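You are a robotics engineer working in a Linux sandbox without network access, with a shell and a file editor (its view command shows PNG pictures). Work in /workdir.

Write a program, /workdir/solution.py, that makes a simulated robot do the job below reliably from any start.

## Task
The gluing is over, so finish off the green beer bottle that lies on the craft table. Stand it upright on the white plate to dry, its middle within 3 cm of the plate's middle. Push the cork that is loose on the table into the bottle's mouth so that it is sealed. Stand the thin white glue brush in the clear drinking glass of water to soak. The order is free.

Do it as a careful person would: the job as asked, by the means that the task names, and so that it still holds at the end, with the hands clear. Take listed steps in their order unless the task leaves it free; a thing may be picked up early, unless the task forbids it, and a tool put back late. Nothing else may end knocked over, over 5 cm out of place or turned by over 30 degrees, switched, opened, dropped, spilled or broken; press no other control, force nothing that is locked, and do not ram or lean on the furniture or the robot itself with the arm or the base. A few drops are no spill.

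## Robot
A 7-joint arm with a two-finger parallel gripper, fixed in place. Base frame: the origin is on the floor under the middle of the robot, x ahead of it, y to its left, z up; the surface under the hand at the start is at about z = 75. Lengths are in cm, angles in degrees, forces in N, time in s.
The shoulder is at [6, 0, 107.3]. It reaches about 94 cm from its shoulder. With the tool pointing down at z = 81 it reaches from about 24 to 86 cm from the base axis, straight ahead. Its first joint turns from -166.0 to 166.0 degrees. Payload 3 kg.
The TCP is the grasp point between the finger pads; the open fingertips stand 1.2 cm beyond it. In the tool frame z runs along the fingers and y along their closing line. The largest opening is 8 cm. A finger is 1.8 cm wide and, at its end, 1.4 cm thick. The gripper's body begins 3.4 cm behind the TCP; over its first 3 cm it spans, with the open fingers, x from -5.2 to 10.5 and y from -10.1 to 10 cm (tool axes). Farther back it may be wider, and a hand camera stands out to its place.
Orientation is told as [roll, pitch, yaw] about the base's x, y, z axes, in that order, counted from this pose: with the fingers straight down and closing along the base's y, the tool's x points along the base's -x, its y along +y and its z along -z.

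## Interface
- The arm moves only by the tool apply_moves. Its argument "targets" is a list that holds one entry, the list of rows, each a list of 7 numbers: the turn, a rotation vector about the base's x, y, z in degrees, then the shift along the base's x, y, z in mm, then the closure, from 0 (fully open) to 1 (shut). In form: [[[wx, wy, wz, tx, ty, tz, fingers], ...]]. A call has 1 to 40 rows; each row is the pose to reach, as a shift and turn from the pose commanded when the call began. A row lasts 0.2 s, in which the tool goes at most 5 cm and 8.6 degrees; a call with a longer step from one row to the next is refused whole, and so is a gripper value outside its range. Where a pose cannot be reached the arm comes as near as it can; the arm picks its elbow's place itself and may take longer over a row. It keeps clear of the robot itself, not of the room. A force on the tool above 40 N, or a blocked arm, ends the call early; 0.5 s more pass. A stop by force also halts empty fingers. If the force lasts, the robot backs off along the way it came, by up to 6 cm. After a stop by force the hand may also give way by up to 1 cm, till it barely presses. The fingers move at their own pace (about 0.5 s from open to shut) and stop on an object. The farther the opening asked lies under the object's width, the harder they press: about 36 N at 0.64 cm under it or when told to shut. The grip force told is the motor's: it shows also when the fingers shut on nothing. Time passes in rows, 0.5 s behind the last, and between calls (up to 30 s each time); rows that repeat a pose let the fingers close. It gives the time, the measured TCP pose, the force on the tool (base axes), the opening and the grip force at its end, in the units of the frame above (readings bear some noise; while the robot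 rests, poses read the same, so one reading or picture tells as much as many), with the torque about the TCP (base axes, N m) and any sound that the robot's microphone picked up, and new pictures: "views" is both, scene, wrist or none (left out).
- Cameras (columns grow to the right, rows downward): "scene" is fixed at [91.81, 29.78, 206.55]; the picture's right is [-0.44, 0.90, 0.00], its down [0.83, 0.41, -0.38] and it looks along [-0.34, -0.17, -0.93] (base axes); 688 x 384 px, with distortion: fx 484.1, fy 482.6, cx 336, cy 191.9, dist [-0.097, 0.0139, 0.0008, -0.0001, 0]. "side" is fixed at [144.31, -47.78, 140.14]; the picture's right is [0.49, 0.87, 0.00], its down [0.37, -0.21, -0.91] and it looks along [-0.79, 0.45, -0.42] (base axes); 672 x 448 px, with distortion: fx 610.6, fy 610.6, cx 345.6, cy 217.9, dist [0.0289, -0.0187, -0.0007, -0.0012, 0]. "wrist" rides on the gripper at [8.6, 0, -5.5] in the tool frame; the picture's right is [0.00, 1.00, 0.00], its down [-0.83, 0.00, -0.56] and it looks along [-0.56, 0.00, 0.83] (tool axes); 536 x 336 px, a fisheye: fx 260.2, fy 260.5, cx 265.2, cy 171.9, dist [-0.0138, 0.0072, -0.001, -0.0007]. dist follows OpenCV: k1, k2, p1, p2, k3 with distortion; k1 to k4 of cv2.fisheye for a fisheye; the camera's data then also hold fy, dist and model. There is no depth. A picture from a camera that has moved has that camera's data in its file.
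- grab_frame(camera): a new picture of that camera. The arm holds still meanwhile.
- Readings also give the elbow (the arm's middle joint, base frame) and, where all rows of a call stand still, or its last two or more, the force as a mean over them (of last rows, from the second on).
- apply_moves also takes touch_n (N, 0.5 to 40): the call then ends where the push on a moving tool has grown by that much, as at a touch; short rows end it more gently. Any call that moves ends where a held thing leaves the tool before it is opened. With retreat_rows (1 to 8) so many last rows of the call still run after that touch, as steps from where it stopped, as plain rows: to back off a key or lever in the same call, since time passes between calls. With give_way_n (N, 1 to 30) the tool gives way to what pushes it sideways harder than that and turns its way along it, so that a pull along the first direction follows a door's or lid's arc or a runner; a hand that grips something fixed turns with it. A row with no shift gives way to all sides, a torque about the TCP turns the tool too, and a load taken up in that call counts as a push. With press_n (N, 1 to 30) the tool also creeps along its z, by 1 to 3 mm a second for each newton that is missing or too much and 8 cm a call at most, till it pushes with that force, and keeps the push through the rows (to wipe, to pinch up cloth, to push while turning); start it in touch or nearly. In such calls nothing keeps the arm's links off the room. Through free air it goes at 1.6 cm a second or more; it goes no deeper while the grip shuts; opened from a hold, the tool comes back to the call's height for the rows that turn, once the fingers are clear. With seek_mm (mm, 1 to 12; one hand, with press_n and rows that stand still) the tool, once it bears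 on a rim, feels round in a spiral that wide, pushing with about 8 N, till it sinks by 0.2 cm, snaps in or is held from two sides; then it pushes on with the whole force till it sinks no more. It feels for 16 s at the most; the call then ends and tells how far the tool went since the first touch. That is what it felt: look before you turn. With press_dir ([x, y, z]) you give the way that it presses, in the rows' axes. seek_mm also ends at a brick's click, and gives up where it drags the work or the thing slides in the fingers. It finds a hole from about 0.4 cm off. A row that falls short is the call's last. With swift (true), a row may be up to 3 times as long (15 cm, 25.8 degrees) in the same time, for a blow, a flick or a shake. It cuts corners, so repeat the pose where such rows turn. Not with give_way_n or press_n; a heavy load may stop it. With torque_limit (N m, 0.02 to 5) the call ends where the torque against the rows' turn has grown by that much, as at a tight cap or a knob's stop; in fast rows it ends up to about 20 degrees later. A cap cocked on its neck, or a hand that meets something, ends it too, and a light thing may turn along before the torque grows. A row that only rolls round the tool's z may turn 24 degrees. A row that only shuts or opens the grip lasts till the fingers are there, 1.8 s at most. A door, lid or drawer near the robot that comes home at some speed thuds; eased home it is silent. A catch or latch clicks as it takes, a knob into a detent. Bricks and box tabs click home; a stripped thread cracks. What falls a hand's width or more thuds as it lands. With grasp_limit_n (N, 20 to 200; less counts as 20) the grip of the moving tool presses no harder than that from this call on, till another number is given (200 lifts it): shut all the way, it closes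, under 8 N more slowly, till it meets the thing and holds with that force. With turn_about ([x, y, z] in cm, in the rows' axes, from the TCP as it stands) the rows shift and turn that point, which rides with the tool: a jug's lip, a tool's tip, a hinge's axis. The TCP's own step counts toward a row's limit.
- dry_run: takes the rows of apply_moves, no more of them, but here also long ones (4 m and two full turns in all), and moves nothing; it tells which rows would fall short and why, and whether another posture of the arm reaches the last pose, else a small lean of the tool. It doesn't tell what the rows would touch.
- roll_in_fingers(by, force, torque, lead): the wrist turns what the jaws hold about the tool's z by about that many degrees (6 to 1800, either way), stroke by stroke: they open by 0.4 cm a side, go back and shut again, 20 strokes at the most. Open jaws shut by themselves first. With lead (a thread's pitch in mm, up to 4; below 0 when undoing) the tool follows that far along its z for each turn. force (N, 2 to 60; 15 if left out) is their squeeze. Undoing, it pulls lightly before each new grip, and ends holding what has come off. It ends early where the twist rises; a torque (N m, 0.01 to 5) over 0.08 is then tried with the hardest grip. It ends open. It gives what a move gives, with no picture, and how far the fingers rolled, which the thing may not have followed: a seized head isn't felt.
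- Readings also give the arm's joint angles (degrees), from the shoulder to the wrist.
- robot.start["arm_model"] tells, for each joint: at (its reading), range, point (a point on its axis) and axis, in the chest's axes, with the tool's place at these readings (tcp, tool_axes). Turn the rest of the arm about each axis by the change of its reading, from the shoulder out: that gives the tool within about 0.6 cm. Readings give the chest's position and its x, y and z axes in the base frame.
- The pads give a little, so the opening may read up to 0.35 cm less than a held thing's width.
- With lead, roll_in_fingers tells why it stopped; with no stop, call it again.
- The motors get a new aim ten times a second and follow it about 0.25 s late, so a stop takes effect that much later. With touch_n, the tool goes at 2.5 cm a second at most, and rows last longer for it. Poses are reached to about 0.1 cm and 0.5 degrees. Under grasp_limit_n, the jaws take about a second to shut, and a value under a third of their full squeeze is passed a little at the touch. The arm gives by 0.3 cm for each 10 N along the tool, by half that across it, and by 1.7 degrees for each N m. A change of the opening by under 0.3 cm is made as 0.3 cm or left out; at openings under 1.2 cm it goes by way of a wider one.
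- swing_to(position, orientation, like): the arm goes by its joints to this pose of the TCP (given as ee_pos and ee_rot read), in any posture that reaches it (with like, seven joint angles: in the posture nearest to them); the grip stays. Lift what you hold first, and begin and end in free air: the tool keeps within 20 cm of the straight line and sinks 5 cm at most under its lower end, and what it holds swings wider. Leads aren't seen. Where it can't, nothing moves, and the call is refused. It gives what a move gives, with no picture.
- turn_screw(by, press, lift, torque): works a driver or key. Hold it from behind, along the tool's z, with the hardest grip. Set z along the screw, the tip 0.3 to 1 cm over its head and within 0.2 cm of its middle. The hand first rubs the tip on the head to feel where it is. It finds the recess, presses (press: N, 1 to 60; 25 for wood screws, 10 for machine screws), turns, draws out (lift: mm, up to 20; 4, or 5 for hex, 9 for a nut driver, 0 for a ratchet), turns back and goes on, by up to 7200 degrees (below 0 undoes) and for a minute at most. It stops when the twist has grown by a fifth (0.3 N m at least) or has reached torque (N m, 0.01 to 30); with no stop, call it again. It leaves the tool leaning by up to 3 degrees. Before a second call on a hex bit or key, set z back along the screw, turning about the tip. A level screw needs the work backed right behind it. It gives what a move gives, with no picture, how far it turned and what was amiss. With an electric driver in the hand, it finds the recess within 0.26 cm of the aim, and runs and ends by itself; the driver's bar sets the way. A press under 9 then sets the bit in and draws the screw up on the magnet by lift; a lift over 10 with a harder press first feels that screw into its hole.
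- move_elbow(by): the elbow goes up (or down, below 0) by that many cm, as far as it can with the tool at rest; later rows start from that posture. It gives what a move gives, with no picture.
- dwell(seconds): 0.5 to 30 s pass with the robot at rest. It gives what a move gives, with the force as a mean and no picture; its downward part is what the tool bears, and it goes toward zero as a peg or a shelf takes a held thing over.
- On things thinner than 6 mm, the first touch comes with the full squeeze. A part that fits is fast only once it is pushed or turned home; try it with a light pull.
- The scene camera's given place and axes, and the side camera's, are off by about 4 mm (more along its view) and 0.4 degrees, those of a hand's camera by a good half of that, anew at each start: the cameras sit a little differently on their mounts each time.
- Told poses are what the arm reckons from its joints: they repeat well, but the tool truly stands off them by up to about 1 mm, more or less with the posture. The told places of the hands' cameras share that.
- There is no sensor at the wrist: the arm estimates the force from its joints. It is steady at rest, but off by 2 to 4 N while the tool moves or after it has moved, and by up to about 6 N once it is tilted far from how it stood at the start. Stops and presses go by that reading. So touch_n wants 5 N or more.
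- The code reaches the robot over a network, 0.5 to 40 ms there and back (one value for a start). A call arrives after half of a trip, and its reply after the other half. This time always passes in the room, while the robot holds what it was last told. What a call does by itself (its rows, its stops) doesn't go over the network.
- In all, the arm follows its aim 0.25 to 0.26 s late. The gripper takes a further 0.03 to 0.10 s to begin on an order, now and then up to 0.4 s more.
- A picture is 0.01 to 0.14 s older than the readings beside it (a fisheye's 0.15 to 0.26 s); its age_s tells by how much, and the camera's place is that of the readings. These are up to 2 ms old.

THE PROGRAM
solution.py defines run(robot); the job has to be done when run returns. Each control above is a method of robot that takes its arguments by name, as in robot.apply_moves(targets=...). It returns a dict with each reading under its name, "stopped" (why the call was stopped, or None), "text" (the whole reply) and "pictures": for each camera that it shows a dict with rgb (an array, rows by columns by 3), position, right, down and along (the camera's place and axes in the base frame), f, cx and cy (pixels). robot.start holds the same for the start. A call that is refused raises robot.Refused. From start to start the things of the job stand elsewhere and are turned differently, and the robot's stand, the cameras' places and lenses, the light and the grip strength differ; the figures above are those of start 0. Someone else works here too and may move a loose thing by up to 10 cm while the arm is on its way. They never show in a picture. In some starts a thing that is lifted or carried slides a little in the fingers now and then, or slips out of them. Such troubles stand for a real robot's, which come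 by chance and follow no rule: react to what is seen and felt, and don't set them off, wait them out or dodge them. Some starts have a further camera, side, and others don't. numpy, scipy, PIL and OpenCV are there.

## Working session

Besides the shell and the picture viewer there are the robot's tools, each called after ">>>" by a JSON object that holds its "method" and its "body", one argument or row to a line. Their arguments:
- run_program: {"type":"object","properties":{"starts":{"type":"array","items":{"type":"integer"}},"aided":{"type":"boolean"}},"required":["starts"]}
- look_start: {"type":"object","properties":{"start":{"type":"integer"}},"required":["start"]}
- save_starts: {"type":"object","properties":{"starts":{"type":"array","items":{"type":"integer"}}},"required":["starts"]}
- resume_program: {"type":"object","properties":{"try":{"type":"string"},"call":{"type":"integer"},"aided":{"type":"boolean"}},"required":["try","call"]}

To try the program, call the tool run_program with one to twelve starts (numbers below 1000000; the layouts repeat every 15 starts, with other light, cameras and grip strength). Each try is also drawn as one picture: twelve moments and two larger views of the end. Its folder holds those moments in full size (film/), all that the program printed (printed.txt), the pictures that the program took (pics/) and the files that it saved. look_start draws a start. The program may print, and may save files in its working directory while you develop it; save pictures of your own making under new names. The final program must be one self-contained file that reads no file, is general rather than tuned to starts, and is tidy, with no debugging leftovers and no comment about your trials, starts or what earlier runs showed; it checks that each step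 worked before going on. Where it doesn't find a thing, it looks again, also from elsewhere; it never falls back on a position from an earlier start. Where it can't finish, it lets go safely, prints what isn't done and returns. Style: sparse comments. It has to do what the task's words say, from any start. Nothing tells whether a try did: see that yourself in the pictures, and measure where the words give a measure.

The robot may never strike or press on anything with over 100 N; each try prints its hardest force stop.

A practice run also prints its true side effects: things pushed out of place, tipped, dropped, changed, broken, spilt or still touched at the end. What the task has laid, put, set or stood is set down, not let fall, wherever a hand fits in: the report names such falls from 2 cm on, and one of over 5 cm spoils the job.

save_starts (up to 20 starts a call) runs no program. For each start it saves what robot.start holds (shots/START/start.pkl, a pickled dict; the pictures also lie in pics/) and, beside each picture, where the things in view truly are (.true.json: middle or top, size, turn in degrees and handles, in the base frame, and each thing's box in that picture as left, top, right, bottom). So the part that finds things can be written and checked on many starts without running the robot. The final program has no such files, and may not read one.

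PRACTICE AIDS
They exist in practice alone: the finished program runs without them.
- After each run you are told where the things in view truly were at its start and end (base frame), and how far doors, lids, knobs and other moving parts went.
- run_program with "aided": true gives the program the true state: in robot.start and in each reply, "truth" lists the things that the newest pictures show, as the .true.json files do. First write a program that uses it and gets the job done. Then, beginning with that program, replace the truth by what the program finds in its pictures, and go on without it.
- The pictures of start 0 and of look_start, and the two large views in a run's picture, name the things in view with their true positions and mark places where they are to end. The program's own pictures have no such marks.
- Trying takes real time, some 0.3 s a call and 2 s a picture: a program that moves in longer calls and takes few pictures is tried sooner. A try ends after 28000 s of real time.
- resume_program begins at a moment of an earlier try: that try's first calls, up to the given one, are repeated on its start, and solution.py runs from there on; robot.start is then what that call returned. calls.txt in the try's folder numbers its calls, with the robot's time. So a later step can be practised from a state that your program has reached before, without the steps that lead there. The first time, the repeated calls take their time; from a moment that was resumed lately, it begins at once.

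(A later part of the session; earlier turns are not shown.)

```bash
cd /workdir && ls . src dev runs && cat src/10_geom.py src/20_kin.py
```

```text
.:
dev
pics
runs
shots
solution.py
src
start0
view

dev:
base.py
build.sh
cam.py
common.py
debug.py
e1.py
e2.py
e3.py
e4.py
kin.py
mont.py
sol.py
t1.py
t2.py
t3.py

runs:
002_start0
003_start0
004_start0
005_start30
005_start32
005_start34
005_start35
005_start37
005_start38
005_start39
005_start40
005_start43
005_start44

src:
10_geom.py
20_kin.py
30_view.py
40_find.py
"""Soak the glue brush, stand the beer bottle on the plate and cork it. Lengths in cm."""
from collections import namedtuple
from functools import cached_property

import cv2
import numpy as np
from scipy import ndimage, optimize
from scipy.spatial.transform import Rotation

TABLE = 75.0
UP = np.array([0.0, 0.0, 1.0])
SHOULDER = np.array([6.0, 0.0, 107.3])
FINGERS_DOWN = np.diag([-1.0, 1.0, -1.0])
WIDE_OPEN = 8.0


class Setback(Exception):
    """A step did not work out; the program looks again and retries."""


# ---------------------------------------------------------------- geometry

class Pose(namedtuple("Pose", "p R")):
    def shifted(self, by):
        return Pose(self.p + by, self.R)

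    def backed(self, by):
        return self.shifted(-by * self.R[:, 2])


def unit(v):
    v = np.asarray(v, float)
    return v / (np.linalg.norm(v, axis=-1, keepdims=True) + 1e-12)


def turn(axis, degrees):
    return Rotation.from_rotvec(unit(axis) * np.radians(degrees)).as_matrix()


def heading(degrees):
    a = np.radians(degrees)
    return np.stack([np.cos(a), np.sin(a), 0 * a], -1)


def azimuth(v):
    return np.degrees(np.arctan2(v[..., 1], v[..., 0]))


def bearing(p):
    return azimuth(p - SHOULDER)


def angle_between(a, b):
    return np.degrees(np.arccos(np.clip(unit(a) @ unit(b), -1, 1)))


def level_gap(a, b):
    return np.linalg.norm((a - b)[..., :2], axis=-1)


def at_height(p, z):
    return np.array([p[0], p[1], z])


def hand(yaw, lean=0.0):
    """Tool axes with the fingers leaning toward yaw; the camera trails behind them."""
    return turn(UP, yaw) @ turn([0, 1, 0], -lean) @ FINGERS_DOWN


def between(a, b, step, degrees):
    """Evenly spaced poses after a, up to b."""
    spin = Rotation.from_matrix(b.R @ a.R.T).as_rotvec()
    n = int(np.ceil(max(np.linalg.norm(b.p - a.p) / step, np.degrees(np.linalg.norm(spin)) / degrees, 1)))
    return [Pose(a.p + (b.p - a.p) * t, Rotation.from_rotvec(spin * t).as_matrix() @ a.R)
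            for t in np.arange(1, n + 1) / n]


# ---------------------------------------------------------------- the arm's shape

class Kinematics:
    # Balls round the hand (tool x, y, z, radius) and the forearm (along it, sideways, radius).
    HAND = np.array([(0, y, -5.4, 2.1) for y in np.linspace(-8.2, 8.2, 8)]
                    + [(0, y, -8, 3) for y in np.linspace(-7.2, 7.2, 6)]
                    + [(0, 0, z, 4.8) for z in (-13.5, -17, -20.7, -24.7)]
                    + [(-3.5, 0, -5.8, 2.6), (9.2, 0, -6.4, 2.2), (5.5, 0, -8.2, 1.3),
                       (0, -7, -12.5, 2.8), (0, 7, -11.5, 2.2)])
    FOREARM = np.array([(0, 0, 5), (0, 4, 5), (0, 8, 5.3), (-6, 8.5, 4.5), (-11, 8, 4), (-16, 6, 4.3),
                        (-21, 2, 5.5), (-26, 0, 6), (-32, 0, 6), (-38, 0, 6)])

    def __init__(self, start):
        model = start["arm_model"]
        chest, frame = np.array(start["chest position"]), np.array(start["chest axes"])
        self.zero = np.radians(model["at"])
        self.low, self.high = np.radians(model["range"]).T
        self.points = np.array(model["point"]) @ frame + chest
        self.axes = unit(np.array(model["axis"]) @ frame)
        self.tcp = np.array(model["tcp"]) @ frame + chest
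        self.tool = Rotation.from_matrix((np.array(model["tool_axes"]) @ frame).T).as_matrix()
        self.skews = [np.cross(np.eye(3), a) for a in self.axes]

    def forward(self, q):
        """TCP, tool axes, joint points and joint axes for each row of q."""
        q = (np.atleast_2d(q) - self.zero)[..., None, None]
        R, t = np.tile(np.eye(3), (len(q), 1, 1)), np.zeros((len(q), 3))
        points, axes = [], []
        for i, K in enumerate(self.skews):
            points.append(R @ self.points[i] + t)
            axes.append(R @ self.axes[i])
            R = R @ (np.eye(3) + np.sin(q[:, i]) * K + (1 - np.cos(q[:, i])) * (K @ K))
            t = points[-1] - R @ self.points[i]
        return R @ self.tcp + t, R @ self.tool, np.stack(points, 1), np.stack(axes, 1)

    def solve(self, q, p, R, steps):
        """Least joint motion from each row of q to its pose, and which rows got there."""
        for i in range(steps + 1):
            tcp, tool, points, axes = self.forward(q)
            error = np.c_[(p - tcp) / 30, Rotation.from_matrix(R @ tool.transpose(0, 2, 1)).as_rotvec()]
            size = np.linalg.norm(error, axis=1)
            if i == steps or size.max() < 1e-4:
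                return q, size < 3e-3
            J = np.concatenate([np.cross(axes, tcp[:, None] - points) / 30, axes], 2)
            dq = (J @ np.linalg.solve(J.transpose(0, 2, 1) @ J + 1e-3 * np.eye(6), error[..., None]))[..., 0]
            dq /= np.maximum(1, np.abs(dq).max(1, keepdims=True) / 0.4)
            q = np.clip(q + dq, self.low, self.high)

    def balls(self, q, extra):
        """Centres and radii of balls that cover the extra ones (tool frame) and the arm."""
        tcp, tool, points, axes = self.forward(q)
        local = np.r_[extra, self.HAND]
        wrist, elbow = points[:, 5:6], points[:, 3:4]
        centres = [tcp[:, None] + local[:, :3] @ tool.transpose(0, 2, 1),
                   (wrist + (tcp - 20.7 * tool[:, :, 2])[:, None]) / 2,
                   wrist + self.FOREARM[:, :2] @ axes[:, 4:6],
                   elbow + np.array([[-6.0], [0.0], [6.0]]) * axes[:, 3:4]]
        return np.concatenate(centres, 1), np.r_[local[:, 3], 5.3, self.FOREARM[:, 2], 6.5, 6.5, 6.5]

    def strain(self, q):
        """A cost for postures near a joint's end, nearly stretched, folded or leaning back."""
        slack = np.degrees(np.minimum(q - self.low, self.high - q))
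        d = np.degrees(q)
        over = np.c_[16 - slack, 45 - d[:, 3], d[:, 5] - 135, -40 - d[:, 1], (np.abs(d[:, 2]) - 50) / 4]
        return (np.maximum(over, 0) ** 2).sum(1) / 64


def finger_balls(opening):
    return np.array([(0, side * (opening / 2 + out), z, r) for side in (-1, 1)
                     for out, z, r in ((0.7, 0.2, 1.0), (1.6, -2, 1.3))])
```

```bash
cd /workdir && cat src/30_view.py src/40_find.py
```

```text
# ---------------------------------------------------------------- pictures

def disc(radius):
    return cv2.getStructuringElement(cv2.MORPH_ELLIPSE, (2 * radius + 1, 2 * radius + 1))


def ramp(x, zero, one):
    return np.clip((x - zero) / (one - zero), 0, 1).astype(np.float32)


class View:
    """One picture with its camera, and colour cues measured against the table's wood."""

    def __init__(self, picture):
        self.rgb = np.asarray(picture["rgb"])
        self.eye = np.array(picture["position"], float)
        self.axes = Rotation.from_matrix([picture["right"], picture["down"], picture["along"]]).as_matrix()
        self.focal = np.array([picture["f"], picture.get("fy", picture["f"])])
        self.centre = np.array([picture["cx"], picture["cy"]])
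        self.dist = np.r_[picture.get("dist", []), np.zeros(5)][:5]
        self.fisheye = picture.get("model") == "fisheye"
        rows, columns = np.indices(self.rgb.shape[:2])
        off_centre = np.hypot(columns - self.centre[0], rows - self.centre[1]) / self.focal[0]
        self.clear = (off_centre < (1.0 if self.fisheye else 9)).astype(np.float32)

    def project(self, points):
        x, y, z = np.moveaxis((points - self.eye) @ self.axes.T, -1, 0)
        d = self.dist
        if self.fisheye:
            r = np.hypot(x, y) + 1e-9
            t = np.arctan2(r, z).clip(0, 1.5)
            k = t * np.polyval([d[3], d[2], d[1], d[0], 1], t * t) / r
            return np.stack([x * k, y * k], -1) * self.focal + self.centre
        x, y = x / np.maximum(z, 1e-3), y / np.maximum(z, 1e-3)
        r2 = np.minimum(x * x + y * y, 2)
        k = np.polyval([d[4], d[1], d[0], 1], r2) + (2 * d[2] * y + 2 * d[3] * x).clip(-0.1, 0.1)
        return np.stack([x * k + d[3] * r2, y * k + d[2] * r2], -1) * self.focal + self.centre

    def ray(self, pixel):
        def direction(xy):
            return unit(np.r_[xy, 1] @ self.axes)
        return direction(optimize.least_squares(lambda xy: self.project(self.eye + direction(xy)) - pixel,
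                                                (pixel - self.centre) / self.focal).x)

    def read(self, cue, pixels):
        image = getattr(self, cue)
        at = [pixels[..., 1], pixels[..., 0]]
        if image.ndim == 3:
            return np.stack([ndimage.map_coordinates(plane, at, order=1) for plane in image], -1)
        return ndimage.map_coordinates(image, at, order=1)

    def hide(self, centres, radii):
        """Mark what lies behind these balls as unseen."""
        for centre, radius in zip(centres, radii):
            sight = unit(centre - self.eye)
            if sight @ self.axes[2] > 0.2:
                u = unit(np.cross(sight, self.axes[1]))
                ring = centre + radius * heading(np.arange(0, 360, 20.0))[:, :2] @ [u, np.cross(sight, u)]
                cv2.fillPoly(self.clear, [self.project(ring).clip(-5000, 5000).astype(np.int32)], 0)

    @cached_property
    def colour(self):
        """Log brightness, redness and yellowness; all are zero on the bare table."""
        rgb = cv2.GaussianBlur(self.rgb.astype(np.float32), (0, 0), 0.6) + 8
        r, g, b = np.moveaxis(rgb, -1, 0)
        woody = (g > 100) & (r > 1.15 * g) & (r < 1.6 * g) & (b > 0.45 * g) & (b < 0.68 * g)
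        wood = np.median(rgb[woody], 0) if woody.mean() > 0.03 else np.float32([240, 178, 103])
        r, g, b = np.moveaxis(np.log(rgb / wood), -1, 0)
        return np.stack([g, r - g, g - b])

    @cached_property
    def wood(self):
        light, red, yellow = (cv2.GaussianBlur(c, (0, 0), 0.8) for c in self.colour)
        mask = (light > -0.7) & (red > -0.24) & (red < 0.16) & (np.abs(yellow) < 0.14)
        return cv2.morphologyEx(mask.astype(np.float32), cv2.MORPH_OPEN, disc(4))

    @cached_property
    def green(self):
        _, red, yellow = self.colour
        green = ramp(red - 0.4 * np.minimum(yellow, 0), -0.08, -0.4) * ramp(yellow, -0.65, -0.5)
        return cv2.morphologyEx(green, cv2.MORPH_CLOSE, disc(3))

    @cached_property
    def pale(self):
        return ramp(self.colour[2], 0, -0.55) * ramp(self.colour[1], -0.6, -0.45)

    @cached_property
    def dark(self):
        return ramp(self.colour[0], 0.2, -1.2)

    @cached_property
    def ruddy(self):
        _, red, yellow = self.colour
        return ramp(red - 0.4 * yellow, -0.05, 0.25)

    @cached_property
    def pale_line(self):
        return np.minimum(cv2.morphologyEx(self.pale, cv2.MORPH_TOPHAT, disc(8)), 0.5)

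    @cached_property
    def dark_line(self):
        return ramp(cv2.morphologyEx(self.colour[0], cv2.MORPH_BLACKHAT, disc(3)), 0, 0.7)


# Middles of the open finger pads as the hand's camera sees them, tool frame.
PADS = np.array([[0.0, -4.45, 0.27], [0.0, 4.45, 0.27]])


def locate_hand_camera(views, pose):
    """The camera's place in the tool frame, from where the pads show; None if they do not."""
    view = views[-1]
    bright = np.percentile([v.rgb.max(2) for v in views], 75, axis=0)
    _, _, stats, middles = cv2.connectedComponentsWithStats((bright < 0.52 * np.median(bright)).astype(np.uint8))
    lhs, rhs = np.zeros((3, 3)), np.zeros(3)
    for pad in PADS:
        miss = np.linalg.norm(middles - view.project(pose.p + pose.R @ pad), axis=1)
        miss[(stats[:, 4] < 1100) | (stats[:, 4] > 2200)] = np.inf
        if miss.min() > 30:
            return None
        ray = view.ray(middles[miss.argmin()]) @ pose.R
        across = np.eye(3) - np.outer(ray, ray)
        lhs, rhs = lhs + across, rhs + across @ pad
    return np.linalg.solve(lhs, rhs)


# ---------------------------------------------------------------- finding things

class Thing(namedtuple("Thing", "foot axis score", defaults=(1.0,))):
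    """A round thing: the middle of its foot, and the way from there to its head."""

    def at(self, t):
        return self.foot + t * self.axis

    def seen_from(self, pose):
        return Thing((self.foot - pose.p) @ pose.R, self.axis @ pose.R, self.score)

    def carried_to(self, pose):
        return Thing(pose.p + pose.R @ self.foot, pose.R @ self.axis, self.score)

    @property
    def upright(self):
        return self.axis[2] > 0.95


class Outline:
    """The visible edge of a round thing, and the cue that is higher inside each piece of it.

    Sides are (cue, points, t0, r0, t1, r1); rims are (cue, points, t, r, dr/dt, facing).
    """
    CONTRAST = {"green": 0.6, "pale": 0.4, "dark": 0.4, "ruddy": 0.3, "dark_line": 0.5, "colour": 0.3}

    def __init__(self, sides=(), rims=()):
        rows, cues = [], []
        for cue, n, t0, r0, t1, r1 in sides:
            rows += [(t0 + k * (t1 - t0), r0 + k * (r1 - r0), (r1 - r0) / (t1 - t0), side, 0, 0)
                     for k in (np.arange(n) + 0.5) / n for side in (-1, 1)]
            cues += [cue] * 2 * n
        for cue, n, t, r, slope, facing in rims:
            rows += [(t, r, slope, 0, facing, 2 * np.pi * (k + 0.5) / n) for k in range(n)]
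            cues += [cue] * n
        self.t, self.r, self.slope, self.side, self.facing, self.phase = np.array(rows).T
        self.cues = {cue: np.array(cues) == cue for cue in cues}
        self.middle = (self.t.min() + self.t.max()) / 2

    def trace(self, eye, feet, axes):
        """Edge points, their outward normals and whether they show, for many placings at once."""
        axes, to_eye = axes[:, None], (eye - feet)[:, None]
        height = (to_eye * axes).sum(-1)
        across = to_eye - height[..., None] * axes
        distance, u = np.linalg.norm(across, axis=-1), unit(across)
        v = np.cross(axes, u)
        graze = (self.r + self.slope * (height - self.t)) / (distance + 1e-6)
        on_side = self.side != 0
        phase = np.where(on_side, self.side * np.arccos(graze.clip(-1, 1)), self.phase)[..., None]
        radial = np.cos(phase) * u + np.sin(phase) * v
        points = feet[:, None] + self.t[:, None] * axes + self.r[:, None] * radial
        wall, cap, sight = radial - self.slope[:, None] * axes, self.facing[:, None] * axes, eye - points
        wall_seen, cap_seen = (wall * sight).sum(-1, keepdims=True), (cap * sight).sum(-1, keepdims=True)
        normals = np.where(on_side[:, None], wall, wall * np.abs(cap_seen) + cap * np.abs(wall_seen))
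        return points, unit(normals), np.where(on_side, np.abs(graze) < 0.9, (wall_seen * cap_seen)[..., 0] < 0)

    def match(self, views, feet, axes, slack):
        """How well each placing agrees with the pictures, up to 1."""
        total, count = 0.0, 0.15 * len(self.t)
        for view in views:
            points, normals, shown = self.trace(view.eye, feet, axes)
            pixel = np.linalg.norm(points - view.eye, axis=-1, keepdims=True) / view.focal[0]
            reach = np.hypot(slack, 1.3 * pixel)
            inner = view.project(points - np.minimum(reach, self.r[:, None]) * normals)
            outer = view.project(points + reach * normals)
            weight = shown * view.read("clear", inner) * view.read("clear", outer)
            count = count + weight.sum(1)
            for cue, part in self.cues.items():
                inside, outside = view.read(cue, inner[:, part]), view.read(cue, outer[:, part])
                if cue == "colour":
                    step = np.linalg.norm((inside - outside) * [1, 2.5, 1.5], axis=-1)
                elif cue == "dark_line":
                    step = view.read(cue, view.project(points[:, part])) - (inside + outside) / 4
                else:
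                    step = inside - outside
                total = total + (weight[:, part] * np.tanh(step / self.CONTRAST[cue])).sum(1)
        return total / count

    def fit(self, views, thing, shifts, turns=(), span=1.0, fine=0.03, pull=0.0):
        """Slide and turn a thing, along and about the given axes, till its edge fits the pictures."""
        rng = np.random.default_rng(0)
        shifts, turns = np.reshape(shifts, (-1, 3)), np.reshape(turns, (-1, 3)) / max(np.ptp(self.t) / 2, 1)

        def placings(x):
            axes = Rotation.from_rotvec(x[:, len(shifts):] @ turns).apply(thing.axis)
            return thing.at(self.middle) + x[:, :len(shifts)] @ shifts - self.middle * axes, axes

        best, spread = np.zeros(len(shifts) + len(turns)), span
        while spread > fine:
            steps = rng.normal(size=(12 * len(best), len(best))) * spread
            x = best + np.r_[steps, -steps, 0 * steps[:1]]
            score = self.match(views, *placings(x), spread * 0.7) - pull * (x * x).sum(1)
            best, spread = x[np.argsort(score)[-4:]].mean(0), spread * 0.72
        feet, axes = placings(best[None])
        return Thing(feet[0], axes[0], float(self.match(views, feet, axes, 0.08 * self.r.mean())[0]))


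BOTTLE_LENGTH, BOTTLE_RADIUS = 27.8, 3.75
BRUSH_LENGTH, BRUSH_RADIUS = 18.3, 0.4
CORK_LENGTH, CORK_RADIUS = 3.2, 0.92
GLASS_HEIGHT, GLASS_RADIUS, GLASS_FLOOR = 10.0, 3.4, 0.9
PLATE_HEIGHT, PLATE_RADIUS, PLATE_FLOOR = 2.2, 11.65, 0.35

BOTTLE = Outline([("green", 9, 1, 3.2, 16, 3.25), ("green", 3, 16.5, 3.2, 19.5, 2.0),
                  ("green", 2, 19.5, 2.0, 22.2, 1.65), ("green", 3, 22.5, 1.9, 25.4, 1.5),
                  ("green", 2, 26, 0.85, 27.8, 0.9)],
                 [("green", 14, 0.8, 3.1, 0, -1), ("green", 8, BOTTLE_LENGTH, 0.92, 0, 1)])
NECK = Outline([("green", 6, 22.5, 1.9, 25.4, 1.5), ("green", 5, 26.3, 0.85, 27.8, 0.9)],
               [("green", 24, BOTTLE_LENGTH, 0.95, 0, 1)])
BRUSH = Outline([("dark", 5, 0.5, 0.3, 4.6, 0.3), ("pale", 5, 4.9, 0.33, 10, 0.4),
                 ("pale", 8, 10, 0.4, BRUSH_LENGTH, 0.18)])
CORK_HUE = Outline([("ruddy", 6, 0, 0.75, CORK_LENGTH, 1.07)],
                   [("ruddy", 12, 0, 0.73, 0.1, -1), ("ruddy", 16, CORK_LENGTH, 1.05, 0.1, 1)])
CORK = Outline([("colour", 12, 0.1, 0.76, 3.1, 1.06)],
               [("colour", 20, 0, 0.72, 0.1, -1), ("colour", 24, CORK_LENGTH, 1.04, 0.1, 1)])
GLASS = Outline(rims=[("dark_line", 48, GLASS_HEIGHT, GLASS_RADIUS, 50, 1)])
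PLATE = Outline(rims=[("pale", 48, PLATE_HEIGHT, PLATE_RADIUS, 50, 1)])
LEVEL = np.eye(3)[:2]


class Search:
    """Looks for the things of the job in some pictures, within a box on the table."""
    CELL = 0.33

    def __init__(self, views, low, high):
        self.views = views
        x, y = (np.arange(low[i], high[i], self.CELL) for i in (0, 1))
        self.grid = np.stack(np.meshgrid(x, y, [TABLE], indexing="ij"), -1)[:, :, 0]

    @classmethod
    def around(cls, views, p, radius):
        return cls(views, p - radius, p + radius)

    def plan(self, cue, height):
        """The cue, averaged over the pictures, on a level plane above the table."""
        total, count = 0.0, 0.0
        for view in self.views:
            pixels = view.project(self.grid + height * UP)
            weight = view.read("clear", pixels) * (1.0 if view.fisheye else 0.5)
            total, count = total + weight * view.read(cue, pixels), count + weight
        usual = np.median(total[count > 0.1] / count[count > 0.1]) if (count > 0.1).any() else 0
        return ((total + 0.3 * usual) / (count + 0.3)).astype(np.float32)

    def spots(self, plan, pattern, size, count, yaws=(0.0,)):
        """Best places and yaws for pattern(along, across), which gives inside and outside masks."""
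        k = np.arange(-int(size / self.CELL), int(size / self.CELL) + 1) * self.CELL
        offsets = np.stack(np.meshgrid(k, k, indexing="ij"), -1)
        responses = []
        for yaw in yaws:
            inside, outside = pattern(offsets @ heading(yaw)[:2], offsets @ heading(yaw + 90)[:2])
            responses.append(cv2.filter2D(plan, -1, inside / inside.sum() - outside / outside.sum()))
        response, which = np.max(responses, 0), np.argmax(responses, 0)
        for _ in range(count):
            cell = np.unravel_index(response.argmax(), response.shape)
            yield self.grid[cell], yaws[which[cell]]
            response[level_gap(self.grid, self.grid[cell]) < max(size * 0.7, 2)] = -1

    def round_spots(self, plan, inner, outer, border, count):
        def ring(a, b):
            r = np.hypot(a, b)
            return (r >= inner) & (r < outer), (r > outer + 0.3) & (r < outer + border)
        return [p for p, _ in self.spots(plan, ring, outer + border, count)]

    def long_spots(self, plan, length, width, count):
        def bar(a, b):
            within = np.abs(a) < length / 2
            return within & (np.abs(b) < width / 2), within & (np.abs(np.abs(b) - width / 2 - 1) < 0.5)
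        for p, yaw in self.spots(plan, bar, np.hypot(length, width + 3) / 2, count, np.arange(0, 180, 4.0)):
            yield p, heading(yaw)
            yield p, -heading(yaw)

    def facing(self, p):
        """The nearest pictures that show this place."""
        near = p + np.r_[[0 * UP], 5 * LEVEL, -5 * LEVEL]
        views = [v for v in self.views if v.read("clear", v.project(near)).sum() > 1.5] or self.views
        return sorted(views, key=lambda v: np.linalg.norm(v.eye - p) / v.focal[0])[:5]

    @staticmethod
    def best(things, least):
        return max((t for t in things if t.score > least), key=lambda t: t.score, default=None)

    def plate(self):
        spots = self.round_spots(self.plan("pale", PLATE_HEIGHT), 7, PLATE_RADIUS, 2, 2)
        return self.best((PLATE.fit(self.views, Thing(p, UP), LEVEL) for p in spots), 0.55)

    def glass(self):
        spots = self.round_spots(self.plan("dark_line", GLASS_HEIGHT), GLASS_RADIUS - 0.25, GLASS_RADIUS + 0.25, 1, 5)
        return self.best((GLASS.fit(self.facing(p + GLASS_HEIGHT * UP), Thing(p, UP), LEVEL, span=0.3)
                          for p in spots), 0.2)

    def bottle(self):
        found = []
        for p, axis in self.long_spots(self.plan("green", BOTTLE_RADIUS), 18, 6, 2):
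            middle = p + BOTTLE_RADIUS * UP
            found.append(BOTTLE.fit(self.facing(middle), Thing(middle - 9.5 * axis, axis), LEVEL, UP, span=1.5))
        for p in self.round_spots(self.plan("green", 14), 0, 3, 2, 2):
            found.append(BOTTLE.fit(self.facing(p + 14 * UP), Thing(p + 0.2 * UP, UP), LEVEL, span=1.5))
        return self.best(found, 0.25)

    def brush(self):
        found = []
        for p, axis in self.long_spots(self.plan("pale_line", BRUSH_RADIUS), 15, 0.7, 3):
            middle = p + BRUSH_RADIUS * UP
            found.append(BRUSH.fit(self.facing(middle), Thing(middle - 9.5 * axis, axis),
                                   [4 * axis, np.cross(axis, UP)], UP, span=0.35))
        return self.best(found, 0.3)

    def corks(self):
        """Places that may hold the cork, likeliest first."""
        found = []
        for p in self.round_spots(self.plan("ruddy", 1.8), 0, 0.9, 1.6, 10):
            found.append(CORK_HUE.fit(self.facing(p), Thing(p, UP), LEVEL, span=0.5, fine=0.1))
        return sorted(found, key=lambda t: -t.score)
```

```bash
cd /workdir && cat dev/common.py dev/build.sh dev/t3.py dev/e4.py dev/mont.py
```

```text
import pickle, json, numpy as np, cv2
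def load(s):
    return pickle.load(open(f'/workdir/shots/{s}/start.pkl','rb'))
def truth(s):
    import glob
    T={}
    for f in sorted(glob.glob(f'/workdir/shots/{s}/pics/*.true.json')):
        for t in json.load(open(f))['things']:
            T.setdefault(t['name'],t)
    return T
def save(name,rgb):
    cv2.imwrite('/workdir/view/'+name,cv2.cvtColor(rgb,cv2.COLOR_RGB2BGR) if rgb.ndim==3 else rgb)
def grid(ims,n):
    h=max(i.shape[0] for i in ims); w=max(i.shape[1] for i in ims)
    rows=(len(ims)+n-1)//n
    G=np.zeros((rows*h,n*w,3),np.uint8)
    for k,i in enumerate(ims):
        if i.ndim==2: i=np.dstack([i]*3)
        G[k//n*h:k//n*h+i.shape[0],k%n*w:k%n*w+i.shape[1]]=i
    return G
def survey(s):
    import glob
    return pickle.load(open(glob.glob(f'/workdir/runs/005_start{s}/survey.pkl')[0],'rb'))
SURV=[30,32,34,35,37,38,39,40,43,44]
def pic(run,name):
    import glob
    f=glob.glob(f'/workdir/runs/{run}*/pics/{name}*.png')[0]
    p=json.load(open(f[:-4]+'.json')); p['rgb']=cv2.imread(f)[...,::-1].copy(); return p
def sviews(s):
    import sol
    S=survey(s); K=sol.Kinematics(S['start']); out=[]; T={}
    for v in S['views']:
        w=sol.View(v['pic']); w.pose=sol.Pose(v['p'],v['R']); w.cam=v['cam']; out.append(w)
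        for t in v['truth']:
            if 'centre' in t: T[t['name']]=t
        if w.fisheye:
            B=sol.finger_balls(8); w.hide(v['p']+B[:,:3]@v['R'].T,B[:,3]+.7); w.clear[290:]=0
        else:
            c,r=K.balls(np.radians(v['q']),sol.finger_balls(8)); w.hide(c[0],r+1.5)
    W=[w for w in out if w.fisheye]; e=sol.locate_hand_camera(W,W[-1].pose)
    for w in W: w.told=w.eye; w.eye=w.pose.p+w.pose.R@e
    for t in S['start']['truth']:
        if t['name']=='plate' and 'top' in t: T['plate']={'centre':t['top'],'size':[23.3,23.3,2.2],'foot_top_z':[75,77.2]}
    if 'bottle cork' not in T:
        b=T['beer bottle']; T['bottle cork']={'centre':(np.array(b['centre'])+sol.turn(sol.UP,b['yaw']+148)@[46.6,-9,-2.1]).round(1).tolist()}
    return out,T,K
#!/bin/bash
cd /workdir; cat src/[0-9]*.py > dev/sol.py
if [ "$1" = final ]; then cp dev/sol.py solution.py; else cat dev/sol.py dev/debug.py $1 > solution.py; fi
from common import *
from sol import *
import time
def best(things,least):
    things=sorted(things,key=lambda t:-t.score); print('('+' '.join(f'{t.score:.2f}' for t in things[:3])+')',end=' '); return things[0]
Search.best=staticmethod(best)
for s in SURV:
    V,T,K=sviews(s); t0=time.time()
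    S=Search([v for v in V if v.cam!='side'],*(([-30,25],[65,100]) if s==38 else ([0,-80],[100,55])))
    print(s,end=' ')
    for n,f,t in[('plate',S.plate,0),('rinsing glass',S.glass,0),('beer bottle',S.bottle,13.9),('glue brush',S.brush,9.15)]:
        r=f(); print(n[-5:],(r.at(t)-T[n]['centre'])[:2].round(2),end=' ')
    c=S.corks(); r=best(c,0); print((r.foot-T['bottle cork']['centre'])[:2].round(2),round(time.time()-t0,1))
def run(robot):
    a=Arm(robot); K=Kin(robot.start); out=[]
    T={t['name']:t for t in robot.start['truth']}
    v=View(robot.start['pictures']['scene'])
    ang=np.arange(-150,150,2.); P=np.array([6,0,75])+np.array([[heading(x)*r for x in ang] for r in np.arange(35,90,3.)])
    c=v.sample(P).astype(float); m=(c[...,1]>110)&(c[...,2]<.7*c[...,1])&(c[...,0]>c[...,1])
    b=np.broadcast_to(ang,m.shape)[m]; lo,hi=np.percentile(b,[8,92]); print(lo,hi)
    def snap(cam):
        d=a.snap(cam); out.append(dict(cam=cam,pic=d['pictures'][cam],truth=d['truth'],q=a.last['joint angles'],p=a.p,R=a.R,opening=a.last['opening']))
    def swing(b,r,z,lean):
        p=np.array([6,0,z])+heading(b)*r; R=tool(b,lean)
        q,ok=K.solve(np.radians([b,0,0,120,0,60,0]),p,R)
        a.take(robot.swing_to(position=p.tolist(),orientation=Rot.from_matrix(R@R0).as_euler('xyz',degrees=True).tolist(),like=np.degrees(q[0]).tolist()))
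        snap('wrist')
    bs=np.linspace(lo,hi,4)
    for i,b in enumerate(bs):
        swing(b,38,108,0)
        if i in(0,3): snap('scene')
    for b in bs[::-1]: swing(b,62,108,-22)
    if 'side' in robot.start['pictures']: snap('side')
    pickle.dump(dict(views=out,start={k:v for k,v in robot.start.items() if k!='pictures'}),open('survey.pkl','wb'))
import sys,glob
from common import *
run,pat,n=sys.argv[1],sys.argv[2],int(sys.argv[3]); sc=float(sys.argv[4]) if len(sys.argv)>4 else 1
fs=[]
for p in pat.split(','): fs+=sorted(glob.glob(f'/workdir/runs/{run}*/pics/{p}*.png'))
ims=[]
for f in fs:
    im=cv2.resize(cv2.imread(f)[...,::-1].copy(),None,fx=sc,fy=sc,interpolation=cv2.INTER_CUBIC if sc>1 else cv2.INTER_AREA)
    cv2.putText(im,f.split('/')[-1][:-4],(3,14),0,.5,(0,255,255),1); ims.append(im)
save('m.png',grid(ims,n))
```

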